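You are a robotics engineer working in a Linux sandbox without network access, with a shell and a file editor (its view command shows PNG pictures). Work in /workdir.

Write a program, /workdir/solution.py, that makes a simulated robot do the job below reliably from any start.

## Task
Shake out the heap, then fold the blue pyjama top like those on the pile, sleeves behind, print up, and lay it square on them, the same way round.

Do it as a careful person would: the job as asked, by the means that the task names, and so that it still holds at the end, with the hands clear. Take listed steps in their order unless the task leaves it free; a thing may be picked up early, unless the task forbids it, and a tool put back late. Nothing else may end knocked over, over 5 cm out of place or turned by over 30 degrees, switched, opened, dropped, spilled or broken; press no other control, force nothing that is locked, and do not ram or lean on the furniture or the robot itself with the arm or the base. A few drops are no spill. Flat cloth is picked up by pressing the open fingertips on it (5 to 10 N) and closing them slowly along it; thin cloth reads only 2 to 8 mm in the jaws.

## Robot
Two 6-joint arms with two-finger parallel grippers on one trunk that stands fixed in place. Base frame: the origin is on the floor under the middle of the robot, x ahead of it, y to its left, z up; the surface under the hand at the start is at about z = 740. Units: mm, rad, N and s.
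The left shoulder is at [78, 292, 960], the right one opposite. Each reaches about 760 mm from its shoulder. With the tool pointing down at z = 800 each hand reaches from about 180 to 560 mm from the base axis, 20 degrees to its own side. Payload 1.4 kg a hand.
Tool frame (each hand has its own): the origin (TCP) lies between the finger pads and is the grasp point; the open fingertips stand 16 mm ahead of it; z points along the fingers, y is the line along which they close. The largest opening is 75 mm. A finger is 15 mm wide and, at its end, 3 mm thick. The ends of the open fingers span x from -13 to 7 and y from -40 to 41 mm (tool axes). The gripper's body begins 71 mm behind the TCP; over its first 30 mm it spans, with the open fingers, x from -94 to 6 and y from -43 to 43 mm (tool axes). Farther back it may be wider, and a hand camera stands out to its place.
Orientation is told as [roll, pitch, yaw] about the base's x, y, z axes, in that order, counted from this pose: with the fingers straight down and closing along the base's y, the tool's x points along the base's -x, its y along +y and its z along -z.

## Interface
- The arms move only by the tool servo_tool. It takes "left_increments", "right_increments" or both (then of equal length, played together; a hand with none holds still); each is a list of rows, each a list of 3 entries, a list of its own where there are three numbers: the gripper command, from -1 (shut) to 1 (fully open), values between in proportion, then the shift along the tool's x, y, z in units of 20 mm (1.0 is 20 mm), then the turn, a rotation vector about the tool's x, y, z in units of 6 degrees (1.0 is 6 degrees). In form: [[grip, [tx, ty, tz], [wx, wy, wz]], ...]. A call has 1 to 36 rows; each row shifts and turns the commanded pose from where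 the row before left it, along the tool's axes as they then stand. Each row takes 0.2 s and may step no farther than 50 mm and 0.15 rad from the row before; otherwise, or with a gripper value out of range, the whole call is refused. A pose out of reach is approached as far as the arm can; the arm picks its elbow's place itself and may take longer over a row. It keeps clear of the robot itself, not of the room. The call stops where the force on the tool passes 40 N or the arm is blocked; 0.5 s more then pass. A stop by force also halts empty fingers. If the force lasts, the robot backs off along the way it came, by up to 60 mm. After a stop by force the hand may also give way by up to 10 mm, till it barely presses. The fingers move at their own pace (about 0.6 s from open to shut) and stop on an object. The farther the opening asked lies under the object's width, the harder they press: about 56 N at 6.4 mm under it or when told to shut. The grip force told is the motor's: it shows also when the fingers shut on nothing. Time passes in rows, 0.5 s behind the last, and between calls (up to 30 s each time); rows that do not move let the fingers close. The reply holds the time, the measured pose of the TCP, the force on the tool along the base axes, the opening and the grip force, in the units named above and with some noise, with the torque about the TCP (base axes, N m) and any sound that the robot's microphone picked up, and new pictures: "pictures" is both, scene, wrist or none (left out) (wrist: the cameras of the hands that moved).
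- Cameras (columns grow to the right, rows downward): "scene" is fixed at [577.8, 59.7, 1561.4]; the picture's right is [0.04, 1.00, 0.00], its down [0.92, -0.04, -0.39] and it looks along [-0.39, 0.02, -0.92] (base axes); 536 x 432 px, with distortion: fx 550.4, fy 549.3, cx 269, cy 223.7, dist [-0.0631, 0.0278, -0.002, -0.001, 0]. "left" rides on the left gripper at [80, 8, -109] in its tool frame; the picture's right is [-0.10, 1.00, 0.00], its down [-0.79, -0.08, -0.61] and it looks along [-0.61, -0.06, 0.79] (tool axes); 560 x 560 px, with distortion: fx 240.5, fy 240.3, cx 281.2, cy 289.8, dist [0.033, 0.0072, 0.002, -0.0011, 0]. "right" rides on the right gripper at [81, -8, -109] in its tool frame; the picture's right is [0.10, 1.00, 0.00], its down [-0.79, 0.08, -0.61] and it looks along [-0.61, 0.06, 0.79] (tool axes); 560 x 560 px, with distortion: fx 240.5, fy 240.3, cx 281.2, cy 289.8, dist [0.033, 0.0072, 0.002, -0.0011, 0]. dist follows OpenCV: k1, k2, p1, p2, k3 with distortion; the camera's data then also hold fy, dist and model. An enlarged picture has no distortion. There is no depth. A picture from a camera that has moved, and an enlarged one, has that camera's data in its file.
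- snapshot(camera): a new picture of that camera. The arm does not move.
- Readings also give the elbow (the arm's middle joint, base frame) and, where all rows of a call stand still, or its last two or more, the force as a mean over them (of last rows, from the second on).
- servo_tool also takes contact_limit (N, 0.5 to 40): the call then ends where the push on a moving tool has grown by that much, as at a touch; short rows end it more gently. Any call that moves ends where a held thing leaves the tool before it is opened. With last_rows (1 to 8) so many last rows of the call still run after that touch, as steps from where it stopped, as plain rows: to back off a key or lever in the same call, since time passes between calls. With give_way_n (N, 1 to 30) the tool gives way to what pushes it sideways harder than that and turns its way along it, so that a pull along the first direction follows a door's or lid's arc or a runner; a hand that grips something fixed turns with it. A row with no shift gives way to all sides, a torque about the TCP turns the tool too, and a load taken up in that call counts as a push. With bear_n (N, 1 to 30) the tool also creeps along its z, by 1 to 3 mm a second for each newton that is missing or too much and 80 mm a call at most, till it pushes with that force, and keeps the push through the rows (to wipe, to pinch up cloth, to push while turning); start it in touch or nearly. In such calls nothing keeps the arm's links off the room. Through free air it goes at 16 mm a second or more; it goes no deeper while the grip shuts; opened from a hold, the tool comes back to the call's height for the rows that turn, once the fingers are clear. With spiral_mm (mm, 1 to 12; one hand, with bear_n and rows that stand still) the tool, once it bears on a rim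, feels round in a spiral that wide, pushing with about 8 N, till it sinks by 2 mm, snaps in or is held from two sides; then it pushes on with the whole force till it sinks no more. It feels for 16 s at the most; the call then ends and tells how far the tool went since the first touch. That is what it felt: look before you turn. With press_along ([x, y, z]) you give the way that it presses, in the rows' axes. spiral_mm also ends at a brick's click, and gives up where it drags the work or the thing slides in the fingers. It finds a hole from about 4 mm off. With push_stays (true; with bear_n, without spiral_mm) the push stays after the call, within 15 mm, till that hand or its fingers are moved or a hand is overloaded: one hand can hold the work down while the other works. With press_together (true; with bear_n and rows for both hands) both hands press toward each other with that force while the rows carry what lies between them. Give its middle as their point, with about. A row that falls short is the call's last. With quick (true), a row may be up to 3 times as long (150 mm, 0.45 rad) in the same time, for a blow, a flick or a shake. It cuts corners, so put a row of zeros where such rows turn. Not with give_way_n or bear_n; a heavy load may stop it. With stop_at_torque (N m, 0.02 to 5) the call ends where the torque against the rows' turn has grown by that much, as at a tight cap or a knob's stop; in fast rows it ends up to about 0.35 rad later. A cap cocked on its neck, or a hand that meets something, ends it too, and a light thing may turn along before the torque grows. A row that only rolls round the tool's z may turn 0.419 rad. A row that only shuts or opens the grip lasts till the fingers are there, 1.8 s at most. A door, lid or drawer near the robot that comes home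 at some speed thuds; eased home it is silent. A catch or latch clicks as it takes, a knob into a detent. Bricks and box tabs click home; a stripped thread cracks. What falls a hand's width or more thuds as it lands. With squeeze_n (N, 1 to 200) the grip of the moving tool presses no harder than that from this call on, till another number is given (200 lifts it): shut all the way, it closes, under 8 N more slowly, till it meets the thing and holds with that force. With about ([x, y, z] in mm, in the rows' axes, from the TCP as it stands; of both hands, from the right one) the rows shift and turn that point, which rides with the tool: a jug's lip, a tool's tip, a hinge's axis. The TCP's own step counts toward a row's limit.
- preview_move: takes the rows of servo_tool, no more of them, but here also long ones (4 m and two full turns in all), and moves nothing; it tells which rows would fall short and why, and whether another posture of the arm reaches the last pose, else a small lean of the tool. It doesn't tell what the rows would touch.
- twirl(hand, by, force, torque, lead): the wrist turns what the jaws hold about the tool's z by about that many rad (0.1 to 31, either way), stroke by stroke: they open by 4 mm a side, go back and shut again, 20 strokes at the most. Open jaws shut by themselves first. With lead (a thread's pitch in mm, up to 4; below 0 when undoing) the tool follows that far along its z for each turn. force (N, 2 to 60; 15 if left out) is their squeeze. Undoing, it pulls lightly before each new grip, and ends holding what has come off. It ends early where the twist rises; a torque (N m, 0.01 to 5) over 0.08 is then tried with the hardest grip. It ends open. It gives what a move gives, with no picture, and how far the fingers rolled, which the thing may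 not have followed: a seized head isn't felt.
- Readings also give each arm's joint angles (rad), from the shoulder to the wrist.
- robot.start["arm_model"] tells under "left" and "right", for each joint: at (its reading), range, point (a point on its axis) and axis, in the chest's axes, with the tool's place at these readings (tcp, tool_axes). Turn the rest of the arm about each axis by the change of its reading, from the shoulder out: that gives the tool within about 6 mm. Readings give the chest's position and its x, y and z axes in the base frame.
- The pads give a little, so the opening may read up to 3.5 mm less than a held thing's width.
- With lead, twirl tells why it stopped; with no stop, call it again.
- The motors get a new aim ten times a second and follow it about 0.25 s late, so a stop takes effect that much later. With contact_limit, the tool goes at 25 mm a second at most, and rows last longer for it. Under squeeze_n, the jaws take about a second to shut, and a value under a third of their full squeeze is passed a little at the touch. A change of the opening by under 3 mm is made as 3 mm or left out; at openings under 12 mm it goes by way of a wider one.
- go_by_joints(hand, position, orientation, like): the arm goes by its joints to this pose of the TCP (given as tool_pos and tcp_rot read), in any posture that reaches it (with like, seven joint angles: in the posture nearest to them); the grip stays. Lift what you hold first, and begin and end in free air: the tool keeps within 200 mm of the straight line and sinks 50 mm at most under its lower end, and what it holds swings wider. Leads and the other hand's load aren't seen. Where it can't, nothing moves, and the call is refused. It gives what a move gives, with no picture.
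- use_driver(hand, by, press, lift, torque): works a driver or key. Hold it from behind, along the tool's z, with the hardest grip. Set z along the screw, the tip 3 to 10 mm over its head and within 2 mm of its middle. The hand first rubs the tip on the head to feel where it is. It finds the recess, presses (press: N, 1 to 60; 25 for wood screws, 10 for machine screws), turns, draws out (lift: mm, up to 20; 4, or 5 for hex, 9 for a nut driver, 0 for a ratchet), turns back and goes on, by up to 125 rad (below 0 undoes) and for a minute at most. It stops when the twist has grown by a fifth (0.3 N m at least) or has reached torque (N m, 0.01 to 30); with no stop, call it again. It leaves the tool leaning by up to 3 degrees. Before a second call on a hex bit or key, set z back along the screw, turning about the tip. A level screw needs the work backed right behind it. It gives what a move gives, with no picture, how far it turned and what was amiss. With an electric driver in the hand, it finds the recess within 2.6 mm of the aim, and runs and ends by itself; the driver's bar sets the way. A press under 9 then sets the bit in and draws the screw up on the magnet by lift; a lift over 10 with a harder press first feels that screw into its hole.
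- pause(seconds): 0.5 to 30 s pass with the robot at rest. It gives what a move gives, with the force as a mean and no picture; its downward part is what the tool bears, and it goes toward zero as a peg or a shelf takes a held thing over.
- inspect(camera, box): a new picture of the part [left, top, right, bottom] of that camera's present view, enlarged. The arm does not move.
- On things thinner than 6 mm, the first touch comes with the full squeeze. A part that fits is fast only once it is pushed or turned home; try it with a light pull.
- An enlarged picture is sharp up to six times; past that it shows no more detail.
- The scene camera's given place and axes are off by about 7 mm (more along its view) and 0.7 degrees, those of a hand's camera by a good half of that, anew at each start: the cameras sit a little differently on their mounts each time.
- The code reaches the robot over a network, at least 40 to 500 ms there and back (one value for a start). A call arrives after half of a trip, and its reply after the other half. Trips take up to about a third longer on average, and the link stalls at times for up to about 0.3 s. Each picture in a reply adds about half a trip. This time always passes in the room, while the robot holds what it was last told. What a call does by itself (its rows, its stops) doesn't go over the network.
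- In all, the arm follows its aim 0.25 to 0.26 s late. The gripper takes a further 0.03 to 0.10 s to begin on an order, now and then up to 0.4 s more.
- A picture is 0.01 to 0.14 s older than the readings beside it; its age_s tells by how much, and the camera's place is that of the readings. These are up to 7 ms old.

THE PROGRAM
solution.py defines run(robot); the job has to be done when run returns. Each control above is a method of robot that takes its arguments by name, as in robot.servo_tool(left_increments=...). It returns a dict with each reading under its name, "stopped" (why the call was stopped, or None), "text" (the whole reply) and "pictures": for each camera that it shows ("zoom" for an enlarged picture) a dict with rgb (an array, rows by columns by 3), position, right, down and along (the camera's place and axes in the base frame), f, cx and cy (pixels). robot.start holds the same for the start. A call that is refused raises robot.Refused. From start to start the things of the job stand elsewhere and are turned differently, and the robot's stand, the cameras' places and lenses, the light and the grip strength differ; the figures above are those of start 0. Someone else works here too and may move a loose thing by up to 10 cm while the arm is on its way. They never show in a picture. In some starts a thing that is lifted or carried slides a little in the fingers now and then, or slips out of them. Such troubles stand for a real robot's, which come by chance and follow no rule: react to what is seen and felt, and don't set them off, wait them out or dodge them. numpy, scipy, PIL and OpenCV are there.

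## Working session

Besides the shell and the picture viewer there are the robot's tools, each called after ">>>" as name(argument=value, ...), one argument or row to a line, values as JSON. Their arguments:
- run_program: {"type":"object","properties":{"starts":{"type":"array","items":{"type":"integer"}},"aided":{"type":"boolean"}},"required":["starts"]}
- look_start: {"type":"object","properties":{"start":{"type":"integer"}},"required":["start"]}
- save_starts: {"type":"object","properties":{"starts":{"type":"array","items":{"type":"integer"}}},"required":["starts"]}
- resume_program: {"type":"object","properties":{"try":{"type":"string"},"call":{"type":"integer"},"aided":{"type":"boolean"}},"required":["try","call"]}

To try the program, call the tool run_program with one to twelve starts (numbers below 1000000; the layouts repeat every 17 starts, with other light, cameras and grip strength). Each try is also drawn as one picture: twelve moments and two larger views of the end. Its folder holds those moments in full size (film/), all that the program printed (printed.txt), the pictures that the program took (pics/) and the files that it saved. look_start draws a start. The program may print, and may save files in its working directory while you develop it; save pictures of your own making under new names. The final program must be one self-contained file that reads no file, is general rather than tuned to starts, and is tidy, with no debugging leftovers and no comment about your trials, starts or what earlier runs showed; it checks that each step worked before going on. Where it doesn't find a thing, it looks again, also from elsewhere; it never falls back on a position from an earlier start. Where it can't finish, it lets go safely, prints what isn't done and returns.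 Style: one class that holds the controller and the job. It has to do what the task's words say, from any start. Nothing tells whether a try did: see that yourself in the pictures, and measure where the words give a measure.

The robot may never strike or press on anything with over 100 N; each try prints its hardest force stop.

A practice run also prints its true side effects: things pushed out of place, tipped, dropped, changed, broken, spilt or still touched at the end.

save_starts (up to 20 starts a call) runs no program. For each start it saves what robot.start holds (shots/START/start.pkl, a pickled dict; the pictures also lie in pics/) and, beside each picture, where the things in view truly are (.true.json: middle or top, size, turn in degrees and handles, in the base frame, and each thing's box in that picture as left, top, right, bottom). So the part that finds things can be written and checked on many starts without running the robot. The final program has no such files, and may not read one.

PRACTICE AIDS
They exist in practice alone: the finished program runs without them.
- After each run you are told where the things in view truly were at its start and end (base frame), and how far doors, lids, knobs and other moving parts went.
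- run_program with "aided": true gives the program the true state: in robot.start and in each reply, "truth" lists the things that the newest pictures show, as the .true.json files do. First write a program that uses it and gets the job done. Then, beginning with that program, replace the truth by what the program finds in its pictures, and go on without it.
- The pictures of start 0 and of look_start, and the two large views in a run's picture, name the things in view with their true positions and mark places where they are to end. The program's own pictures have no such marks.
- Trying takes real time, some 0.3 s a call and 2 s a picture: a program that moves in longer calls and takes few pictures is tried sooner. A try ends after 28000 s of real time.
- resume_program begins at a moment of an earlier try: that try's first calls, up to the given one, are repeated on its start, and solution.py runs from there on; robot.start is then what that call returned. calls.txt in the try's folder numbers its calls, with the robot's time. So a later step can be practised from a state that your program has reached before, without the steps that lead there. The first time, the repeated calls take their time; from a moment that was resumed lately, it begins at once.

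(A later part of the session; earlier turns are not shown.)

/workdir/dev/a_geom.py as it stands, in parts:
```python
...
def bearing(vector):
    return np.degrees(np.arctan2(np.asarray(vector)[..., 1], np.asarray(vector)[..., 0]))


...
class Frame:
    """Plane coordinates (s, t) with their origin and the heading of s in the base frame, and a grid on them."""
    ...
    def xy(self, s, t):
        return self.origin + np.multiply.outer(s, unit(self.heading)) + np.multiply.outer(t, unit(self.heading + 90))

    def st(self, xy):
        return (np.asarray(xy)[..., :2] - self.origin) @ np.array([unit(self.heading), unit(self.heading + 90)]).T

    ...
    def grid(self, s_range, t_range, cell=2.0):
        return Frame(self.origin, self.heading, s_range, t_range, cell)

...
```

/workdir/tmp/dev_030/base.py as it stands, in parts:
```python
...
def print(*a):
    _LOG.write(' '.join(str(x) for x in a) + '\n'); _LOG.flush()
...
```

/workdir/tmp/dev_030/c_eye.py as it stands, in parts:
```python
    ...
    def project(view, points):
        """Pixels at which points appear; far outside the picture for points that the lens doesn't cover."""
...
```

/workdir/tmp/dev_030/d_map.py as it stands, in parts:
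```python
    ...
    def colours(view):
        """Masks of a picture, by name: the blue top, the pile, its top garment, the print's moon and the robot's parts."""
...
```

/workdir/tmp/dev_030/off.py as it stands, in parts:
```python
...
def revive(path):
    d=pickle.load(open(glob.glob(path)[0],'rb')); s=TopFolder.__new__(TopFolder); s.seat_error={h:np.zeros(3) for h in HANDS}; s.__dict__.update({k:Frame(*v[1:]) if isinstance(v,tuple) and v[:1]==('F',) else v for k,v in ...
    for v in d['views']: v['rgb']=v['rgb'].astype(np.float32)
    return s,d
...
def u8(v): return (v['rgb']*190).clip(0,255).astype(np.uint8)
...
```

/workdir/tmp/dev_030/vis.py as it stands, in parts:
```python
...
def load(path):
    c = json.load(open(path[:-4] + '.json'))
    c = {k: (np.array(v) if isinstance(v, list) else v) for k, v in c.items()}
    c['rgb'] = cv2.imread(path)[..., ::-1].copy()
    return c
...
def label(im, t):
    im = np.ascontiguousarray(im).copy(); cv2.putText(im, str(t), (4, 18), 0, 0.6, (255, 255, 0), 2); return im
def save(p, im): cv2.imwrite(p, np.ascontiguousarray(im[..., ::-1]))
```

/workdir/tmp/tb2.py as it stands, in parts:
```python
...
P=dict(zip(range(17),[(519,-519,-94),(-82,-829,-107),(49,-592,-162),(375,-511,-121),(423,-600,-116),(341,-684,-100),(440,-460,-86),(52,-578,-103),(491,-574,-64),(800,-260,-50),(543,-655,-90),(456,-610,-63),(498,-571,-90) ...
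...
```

View /workdir/tmp/a.png

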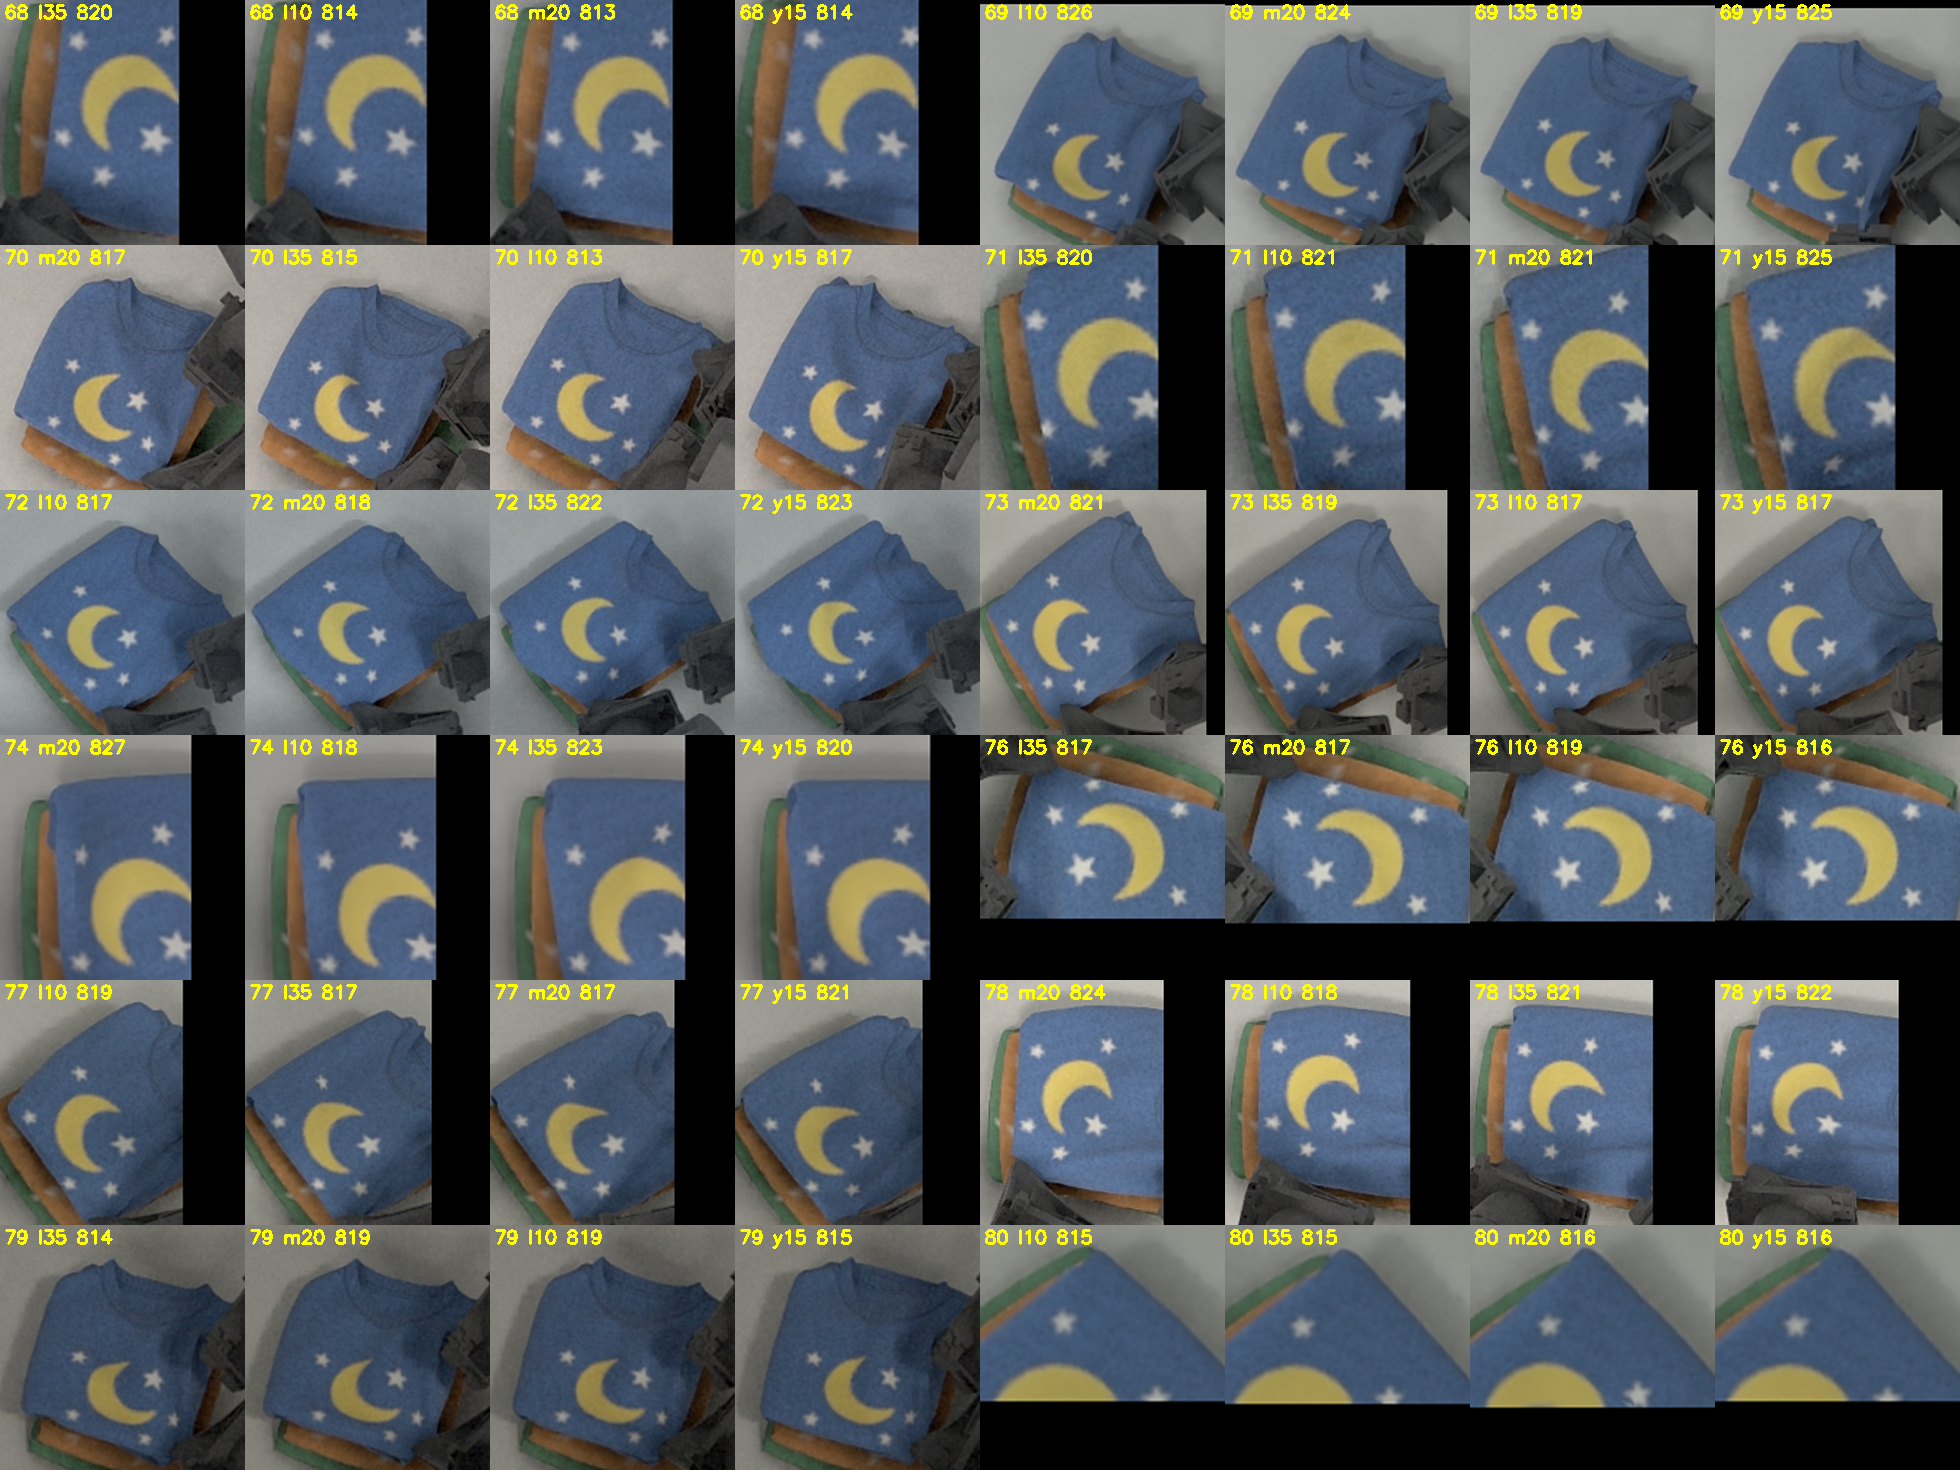

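```bash
cd /workdir
python3 dev/st.py 047 '*' 'end' 1.4 6; for d in runs/047_start*; do echo "${d: -2} $(grep -E '^LAY l10' $d/log.txt | cut -c17-) $(grep -E '^PILE' $d/log.txt | tail -2 | sed -E 's/PILE (\w)\w+ true.*seen/\1/; s/green.*//' | tr '\n' ' ')"; done; grep -B4 -A4 'stopped in' runs/047_start70/log.txt | cut -c1-220;  grep -B7 -A3 'SETBACK' runs/047_start71/log.txt | cut -c1-200; grep -B3 SETBACK runs/047_start79/log.txt | cut -c1-200
```

```text
68 [[104, -89], [133, 84], [-88, 88], [-106, -68]] neck [111.   2.] top 814.0 own [[123, 30], [108, -44], [34, 49], [26, -30]] r [-14.5  -8.5] -1  l [-11.7   7.8] 0  
69 [[105, -77], [126, 96], [-93, 100], [-102, -58]] neck [105.  -2.] top 826.0 own [[119, 51], [102, -6], [2, 61], [12, -10]] r [-8.5 -4.4] 1  l [-20.8  17.3] 1  
70 [[116, -88], [139, 82], [-73, 98], [-86, -59]] neck [121.  -1.] top 813.0 own [[124, 23], [125, -21], [38, 63], [49, -33]] r [-6.  -3.4] 0  l [-4.8 -9.5] 0  
71 [[103, -84], [130, 74], [-102, 90], [-109, -68]] neck [83. -1.] top 821.0 own [[108, -1], [96, -42], [16, 45], [27, -34]] r [ 1. -2.] 0  l [-14.8   2.1] 0  
72 [[87, -86], [106, 87], [-109, 100], [-107, -67]] neck [103.  16.] top 817.0 own [[87, 24], [80, -22], [51, 14], [-7, -32]] r [2.5 8.5] -1  l [-5.5  6.4] 0  
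73 [[93, -79], [108, 95], [-114, 82], [-109, -70]] neck [96. 21.] top 817.0 own [[96, 30], [95, -34], [42, 37], [-5, -33]] r [-7.8  6.4] 0  l [-19.9  -3.4] 0  
74 [[103, -90], [114, 91], [-106, 98], [-105, -69]] neck [101.   2.] top 818.0 own [[96, 35], [102, -45], [31, 39], [3, -22]] r [-6.   3.5] -1  l [-8.2 -0.6] -1  
76 [[118, -54], [122, 91], [-92, 103], [-97, -65]] neck [104.  18.] top 819.0 own [[118, 33], [117, -40], [40, 38], [-2, -31]] r [-13.3  -8. ] 0  l [-19.7 -13. ] 0  
77 [[115, -94], [131, 81], [-95, 68], [-103, -77]] neck [106.  -4.] top 819.0 own [[125, 21], [106, -65], [35, 25], [30, -28]] r [-12.4 -10.1] -2  l [-16.5  -6.1] -1  
78 [[111, -89], [126, 86], [-96, 82], [-99, -69]] neck [103.   3.] top 818.0 own [[108, 11], [115, -33], [32, 47], [6, -34]] r [-6.3  8.8] 0  l [-9.1 14. ] 1  
79 [[104, -80], [129, 89], [-94, 100], [-106, -50]] neck [105.  12.] top 819.0 own [[116, 53], [94, 0], [38, 66], [19, -13]] r [3.7 2.5] -1  l [-11.3 -16.6] -1  
80 [[93, -81], [104, 98], [-112, 87], [-113, -71]] neck [103.   2.] top 815.0 own [[97, 34], [90, -28], [41, 50], [22, -25]] r [-3.6 -0.4] -1  l [-16.9 -15.2] -1  
pile score 0.72 665
PILE right true [  49. -592.] -72.0 seen [-11.   -3.3] 0 green [-6.1  7.2] -3.0
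t 135.4 real 560  | r [  41 -579  848] e[-3  0 -3] F[ 0 -4 -1] g74.4
t 136.6 real 561  | r [  41 -579  803] e[-3 -3  4] F[-1  0  3] g74.4
t 137.9 real 563 ['stopped in row 4 (right hand): the force on the tool passed its limit at 40 N (the readings are from after the stop); the commanded pose is now the measured one'] | r [  41 -579  759] e[-4 -7 39] F[ 1 
t 145.4 real 572  | r [ 442 -219  797] e[-1 -5 -1] F[-5 -1  1] g74.4
t 146.4 real 574  | r [ 440 -222  797] e[ 1 -3 -1] F[-1  0  1] g74.4
t 147.8 real 576  | r [ 441 -225  867] e[ -3   0 -12] F[ 1  0 -2] g74.4
t 151.4 real 579  | r [ 400 -231 1024] e[ 2 -2 -9] F[ 0  0 -1] g74.4
t 72.5 real 267  | l [619 123 746] e[ 3 -3 15] F[-2  0  3] g33.0 | r [ 596 -167  747] e[ 3  0 11] F[0 0 3] g33.0
t 74.1 real 276  | l [619 123 731] e[ 9 -7 28] F[-8  1  5] g1.5 | r [ 596 -167  730] e[ 8  4 27] F[-6 -1  6] g1.3
t 77.1 real 299  | l [ 449  118 1154] e[ 1  2 -1] F[-3  4 -8] g1.5 | r [ 449 -138 1154] e[ 1  3 -4] F[-5 -3 -8] g1.1
t 78.8 real 309  | l [ 446  128 1232] e[ 2 -1 -9] F[1 0 1] g1.5 | r [ 447 -147 1230] e[ 1  3 -7] F[3 2 4] g0.9
hem width 269 264
t 80.6 real 318  | l [ 446  128 1232] e[ 1 -2 -1] F[ -5   4 -10] g1.5 | r [ 447 -147 1230] e[-3  1  1] F[-3 -4 -7] g0.7
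t 83.9 real 334  | l [ 699  129 1200] e[-5 -1 -1] F[-7  3 -4] g1.5 | r [ 700 -149 1198] e[-4  1 -2] F[-6 -1 -2] g0.7
SETBACK the cloth slipped out of a hand
t 84.9 real 341  | r [ 700 -149 1198] e[-3  2  3] F[2 1 2] g39.6
t 85.7 real 345  | r [ 700 -149 1199] e[-3  2  2] F[3 2 2] g39.6
t 89.5 real 361  | r [ 290 -300 1090] e[3 1 0] F[3 1 2] g39.6
--
hem width 296 292
t 171.2 real 807  | l [ 446  142 1233] e[1 0 6] F[-1  2 -2] g2.0 | r [ 446 -161 1233] e[-5  0  3] F[-4 -3 -6] g2.0
t 174.5 real 830  | l [ 699  142 1201] e[-1 -2 -1] F[-7  2 -4] g2.0 | r [ 699 -162 1201] e[-6  3 -4] F[-6  0 -2] g2.0
t 179.8 real 874  | l [306 140 771] e[8 1 7] F[1 0 2] g2.0 | r [ 306 -160  771] e[ 3 -2  3] F[0 0 2] g2.0
t 180.8 real 880  | l [306 140 771] e[7 0 7] F[1 1 1] g26.0 | r [ 306 -160  771] e[ 2 -1  3] F[ 0 -1  2] g26.0
t 181.8 real 886  | l [307 141 842] e[ 0  0 -4] F[ 0  0 -3] g26.0 | r [ 307 -161  842] e[-2  0 -4] F[ 0  1 -2] g26.0
t 184.1 real 895  | l [ 302  136 1110] e[ 7 -2 -2] F[1 0 0] g26.0 | r [ 297 -149 1110] e[ 0  1 -5] F[ 0 -1 -1] g26.0
SETBACK the print does not show
t 186.1 real 897  | l [ 302  136 1110] e[ 7 -2 -2] F[ 1 -1 -1] g39.8
t 186.9 real 897  | l [ 302  136 1111] e[ 7 -1 -3] F[ 1  0 -2] g39.8
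t 188.7 real 898  | l [ 290  300 1090] e[2 2 1] F[2 0 1] g39.8
t 132.8 real 745  | l [ 282  220 1110] e[2 0 1] F[ 4 -1  4] g25.5 | r [ 336  -45 1110] e[ 2  3 -3] F[-2  0 -2] g26.3
TRUE neck [25. -9.] own [[21, -148], [42, 136], [82, 169], [132, -188]] top 773.0
HALF L 201 skew 3.8 packet [  -7. -219.] [205. 188.] body -7.0
SETBACK the fold across the top is not straight
```

View /workdir/tmp/a.png

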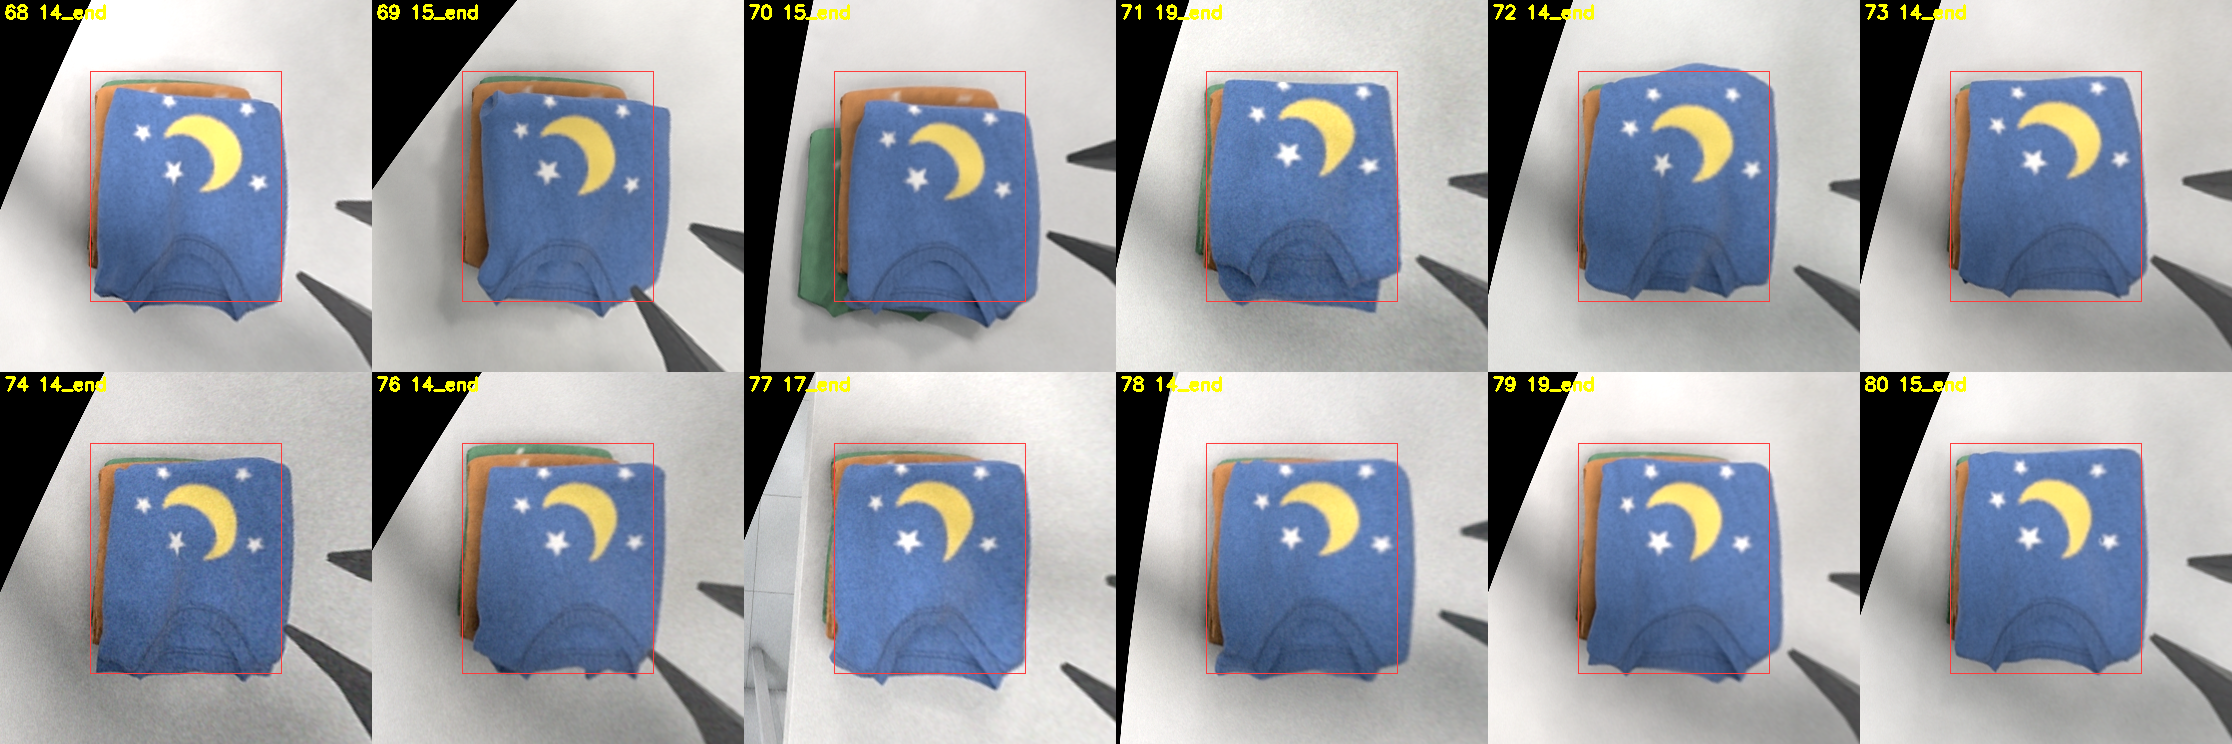

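```bash
cd /workdir && python3 - <<'E'
exec(open('/workdir/dev/off.py').read())
ims=[]
for k in (68,69,70,72,76,77):
    f=[f for f in sorted(glob.glob('runs/047_start%d/*_lay.pkl'%k)) if pickle.load(open(f,'rb'))['name']=='l10'][0]
    s,d=revive(f)
    for v in d['views']: ims.append(label(cv2.resize(u8(v),(480,480)),'%d %s'%(k,v['camera'])))
save('tmp/a.png',grid(ims,4))
E
grep -ho '| [lr] \[[^|]*g0\.[0-9]' runs/043*/log.txt | grep -o 'g0.*' | sort | uniq -c
```

```text
   1081 g0.0
```

View /workdir/tmp/a.png

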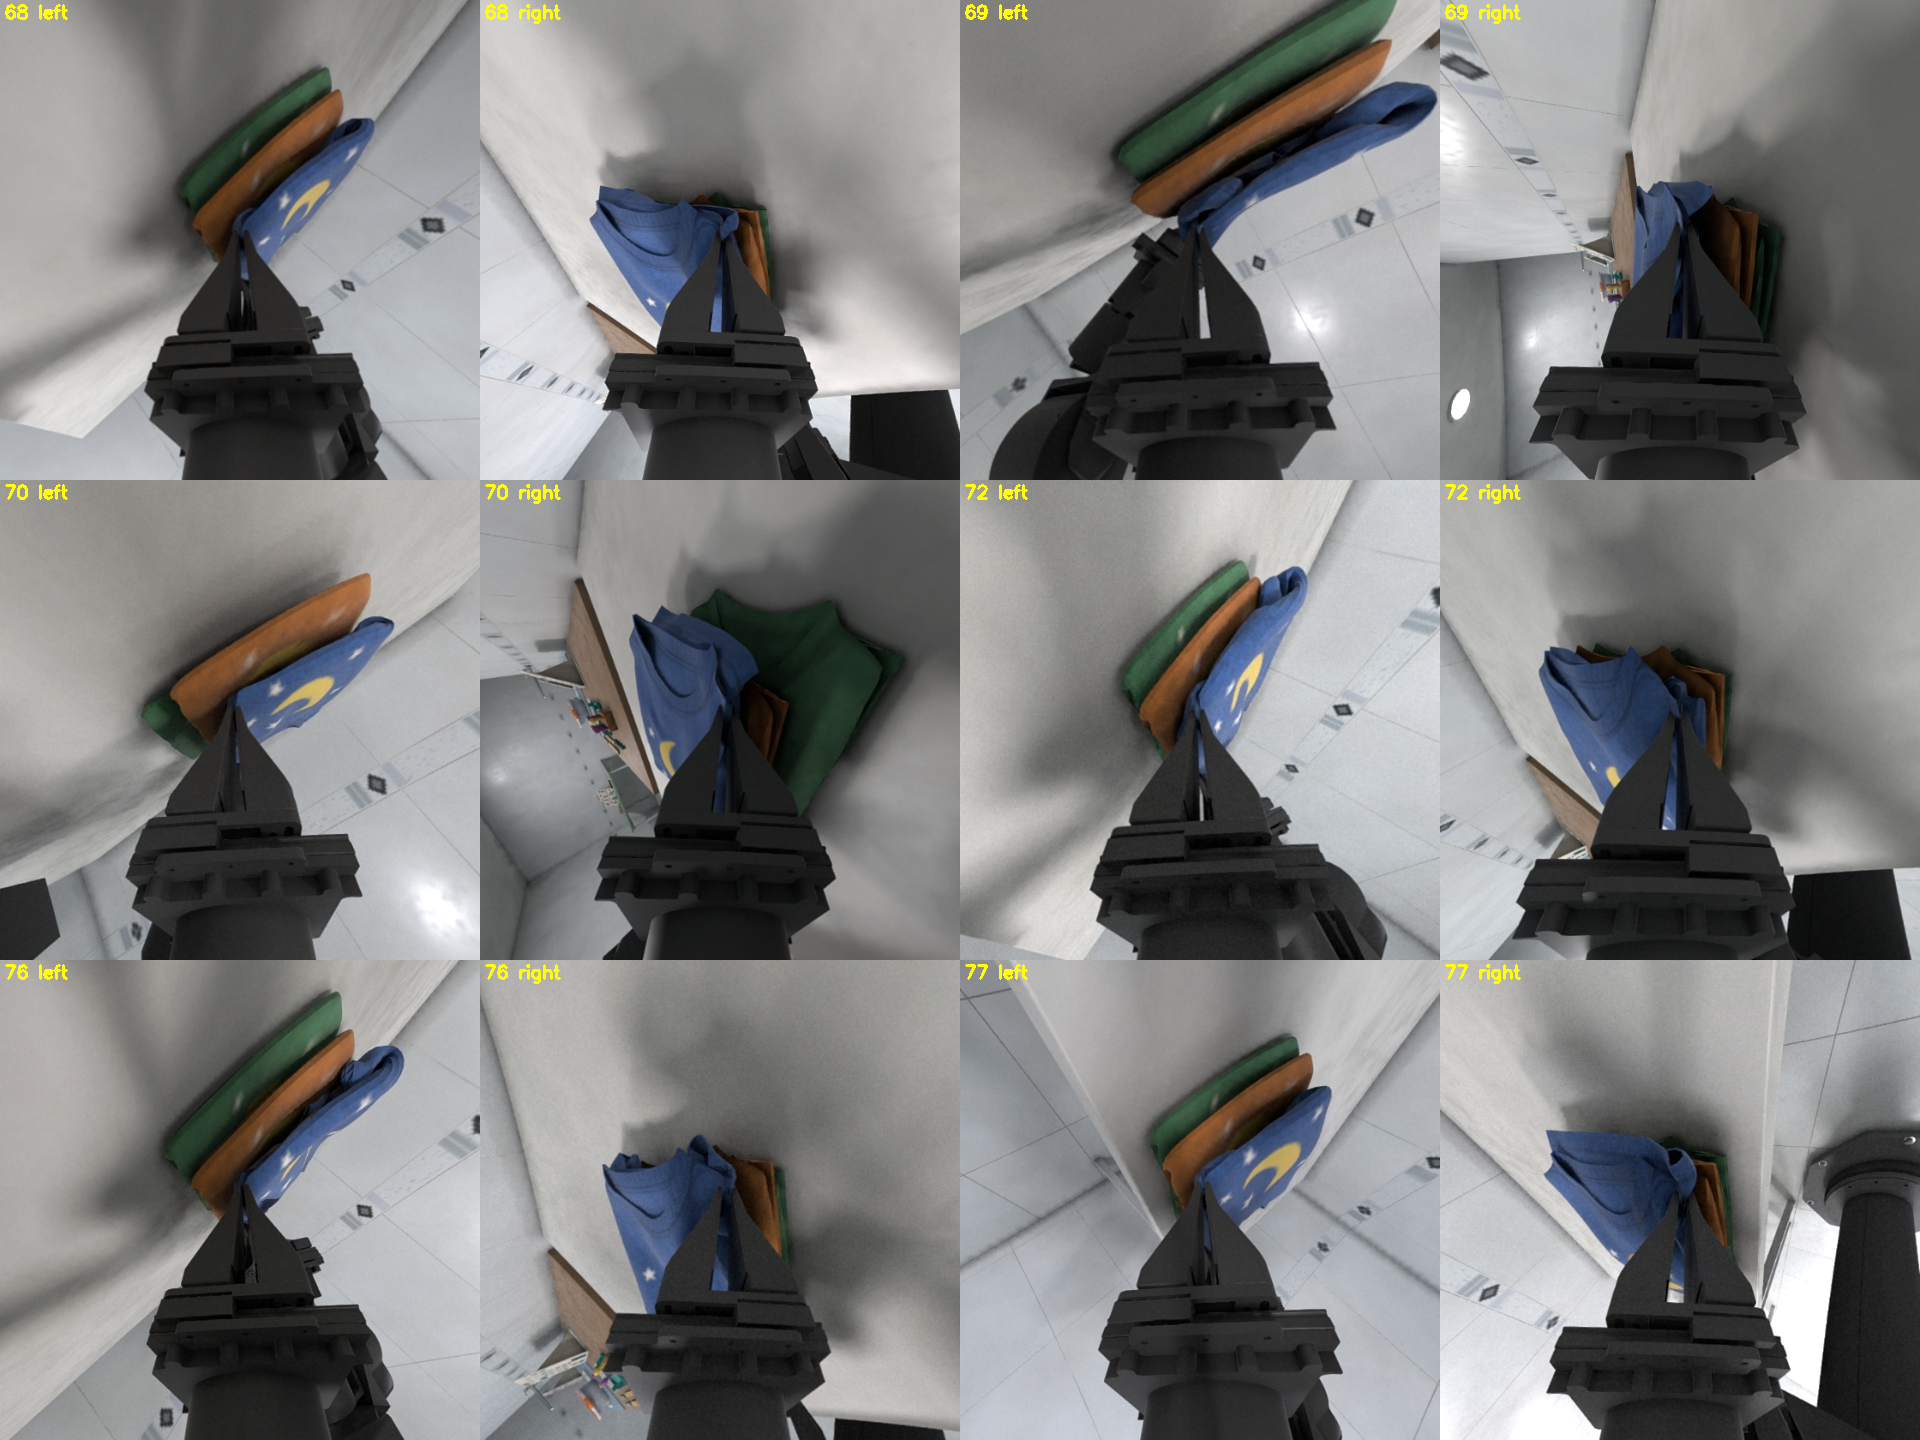

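```bash
cd /workdir && grep -n -A14 'def project\|def view_of\|def rays' dev/c_eye.py | head -70; cat > tmp/tang.py <<'E'
exec(open('/workdir/dev/off.py').read())
R=[]
for f in sorted(glob.glob('runs/%s_start*/*_lay.pkl'%sys.argv[1])):
    s,d=revive(f); t=d['truth']; 
    if 'orange' not in t: continue
    Q=Frame(t['orange']['centre'],t['orange']['yaw']+90); c=Q.st(np.array(t['blue']['corners'])); g=lambda a,b:c[np.argmax(c@(a,b))]
    out=[]
    for v,sg in zip(d['views'],(-1,1)):
        m=s.colours(v); P=s.pile; cam=P.st(v['position'])
        # curtain across the line of sight through the far corner
        corner=np.array([sg*104.,85]); a=bearing(corner-cam); F=Frame(P.xy(*corner),P.heading+a-sg*90)
        u=np.arange(-70,71.); z=np.arange(745,835.); pts=np.dstack([np.broadcast_to(F.xy(u,0),(len(z),len(u),2)),np.broadcast_to(z[:,None],(len(z),len(u)))])
        U,V=s.project(v,pts); e=[]
        for n in ('top','upper'):
            k=cv2.remap(m[n].astype(np.float32),U,V,cv2.INTER_LINEAR).sum(0); e.append(u[k>3].max() if (k>3).any() else np.nan)
        out+=[*cam,v['position'][2]-782,*e]
    R.append([int(f.split('start')[1][:2]),*g(-1,1),*g(1,1),*g(-1,-1),*out])
    if d.get('name','l10')=='l10': print(np.array(R[-1]).round().astype(int))
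R=np.array(R); np.save('tmp/tang.npy',R)
def fit(n,y,*x):
    X=np.c_[(np.ones(len(y)),)+x]; ok=np.isfinite(X).all(1); b=np.linalg.lstsq(X[ok],y[ok],rcond=None)[0]; print(n,'sd %.1f'%y.std(),b.round(2).tolist(),'res %.1f'%(y-X@b)[ok].std())
dl=R[:,10]-R[:,11]; mid=(R[:,1]+R[:,3])/2
fit('far fold',R[:,1],dl); fit('far mid',mid,dl); fit('far mid',mid,dl,R[:,15]); fit('far mid',mid,R[:,10],R[:,11],R[:,15]);fit('far mid',mid,R[:,10],R[:,15]); fit('far t',(R[:,2]+R[:,4])/2,dl,R[:,15]); fit('far t',(R[:,2]+R[:,4])/2,R[:,10],R[:,11],R[:,15]); fit('far mid',mid,R[:,10],R[:,11],R[:,15],R[:,16])
E
OMP_NUM_THREADS=1 python3 tmp/tang.py 047
```

```text
3:    def view_of(self, camera, picture):
4-        """A picture with its lens and, for a hand's camera, the joints and the camera's seat on the tool."""
5-        left, _, right = np.linalg.svd(np.array([picture["right"], picture["down"], picture["along"]], float).T)
6-        view = dict(camera=camera, rgb=self.balanced(camera, picture["rgb"]), position=np.array(picture["position"], float),
7-                    rotation=left @ right, dist=np.array(picture.get("dist", np.zeros(5)), float),
8-                    lens=np.array([[picture["f"], 0, picture["cx"]],
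9-                                   [0, picture.get("fy", picture["f"]), picture["cy"]], [0, 0, 1]], float))
10-        if camera in HANDS:
11-            position, rotation = self.read_pose(camera)
12-            view["joints"] = joints_for(camera, (position, rotation))
13-            view["seat"] = rotation.T @ (view["position"] - position), rotation.T @ view["rotation"]
14-        view["lines"] = self.find_lines(view)
15-        return view
16-
17-    def balanced(self, camera, rgb):
--
26:    def rays(view, pixels):
27-        """Unit rays through pixels, in the camera's axes."""
28-        flat = cv2.undistortPoints(np.asarray(pixels, float).reshape(-1, 1, 2), view["lens"], view["dist"])
29-        rays = np.c_[flat.reshape(-1, 2), np.ones(len(flat))]
30-        return rays / np.linalg.norm(rays, axis=1)[:, None]
31-
32-    @staticmethod
33:    def project(view, points):
34-        """Pixels at which points appear; far outside the picture for points that the lens doesn't cover."""
35-        local = (points - view["position"]) @ view["rotation"]
36-        depth = np.maximum(local[..., 2], 1e-3)
37-        x, y = local[..., 0] / depth, local[..., 1] / depth
38-        covered = x * x + y * y < 3.5
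39-        x, y = np.where(covered, x, 2.0), np.where(covered, y, 2.0)
40-        k1, k2, p1, p2, k3 = view["dist"]
41-        r2 = x * x + y * y
42-        gain = 1 + r2 * (k1 + r2 * (k2 + r2 * k3))
43-        u = view["lens"][0, 0] * (x * gain + 2 * p1 * x * y + p2 * (r2 + 2 * x * x)) + view["lens"][0, 2]
44-        v = view["lens"][1, 1] * (y * gain + p1 * (r2 + 2 * y * y) + 2 * p2 * x * y) + view["lens"][1, 2]
45-        return np.where(covered, u, -99).astype(np.float32), np.where(covered, v, -99).astype(np.float32)
46-
47-    def find_lines(self, view):
[                  68                  -88                   88                  133                   84                 -106                  -68                 -221                  -86
                   69                  -19                  -15                  173                 -158                  117                   33 -9223372036854775808]
[                  69                  -93                  100                  126                   96                 -102                  -58                 -219                  -33
                   20                    4                   -4                  105                 -189                   72                   36 -9223372036854775808]
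[                  70                  -73                   98                  139                   82                  -86                  -59                 -215                  -87
                   72                  -31                  -22                  161                 -159                  101                   38 -9223372036854775808]
[                  71                 -102                   90                  130                   74                 -109                  -68                 -227                 -111
                   89                    2                   -3                  166                 -141                  107                   32 -9223372036854775808]
[  72 -109  100  106   87 -107  -67 -219 -120   70    2  -14  155 -143  108    9    2]
[  73 -114   82  108   95 -109  -70 -213 -133   69    2  -12  158 -139  111   16    9]
[                  74                 -106                   98                  114                   91                 -105                  -69                 -228                 -105
                   75                   -6                  -22                  157                 -141                  119                   22 -9223372036854775808]
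[                  76                  -92                  103                  122                   91                  -97                  -65                 -234                  -97
                   53                  -11                  -18                  131                 -151                  134                   28 -9223372036854775808]
[                  77                  -95                   68                  131                   81                 -103                  -77                 -210                 -115
                   82                  -25                  -12                  181                 -157                   92                   29 -9223372036854775808]
[                  78                  -96                   82                  126                   86                  -99                  -69                 -196                 -118
                   91                  -20                  -16                  192                 -151                   84                   23 -9223372036854775808]
[                  79                  -94                  100                  129                   89                 -106                  -50                 -228                 -119
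                   71                  -10                  -18                  141                 -144                  128                   32 -9223372036854775808]
[                  80                 -112                   87                  104                   98                 -113                  -71                 -229                 -128
                   68                   -3                  -16                  138                 -141                  135                   20 -9223372036854775808]
far fold sd 10.8 [-92.15, -0.9] res 6.6
far mid sd 11.5 [17.42, -1.04] res 5.7
far mid sd 11.5 [-5.87, -0.51, 0.77] res 3.5
far mid sd 11.5 [-10.32, -0.51, 0.27, 0.8] res 3.2
far mid sd 11.5 [-16.25, -0.39, 0.91] res 3.4
far t sd 6.7 [70.44, 0.71, 0.64] res 4.9
far t sd 6.7 [65.92, 0.71, -0.96, 0.67] res 4.7
far mid sd 11.5 [-3.42, -0.8, 0.25, 0.74, -1.05] res 1.6/workdir/tmp/tang.py:18: RuntimeWarning: invalid value encountered in cast
  if d.get('name','l10')=='l10': print(np.array(R[-1]).round().astype(int))
```

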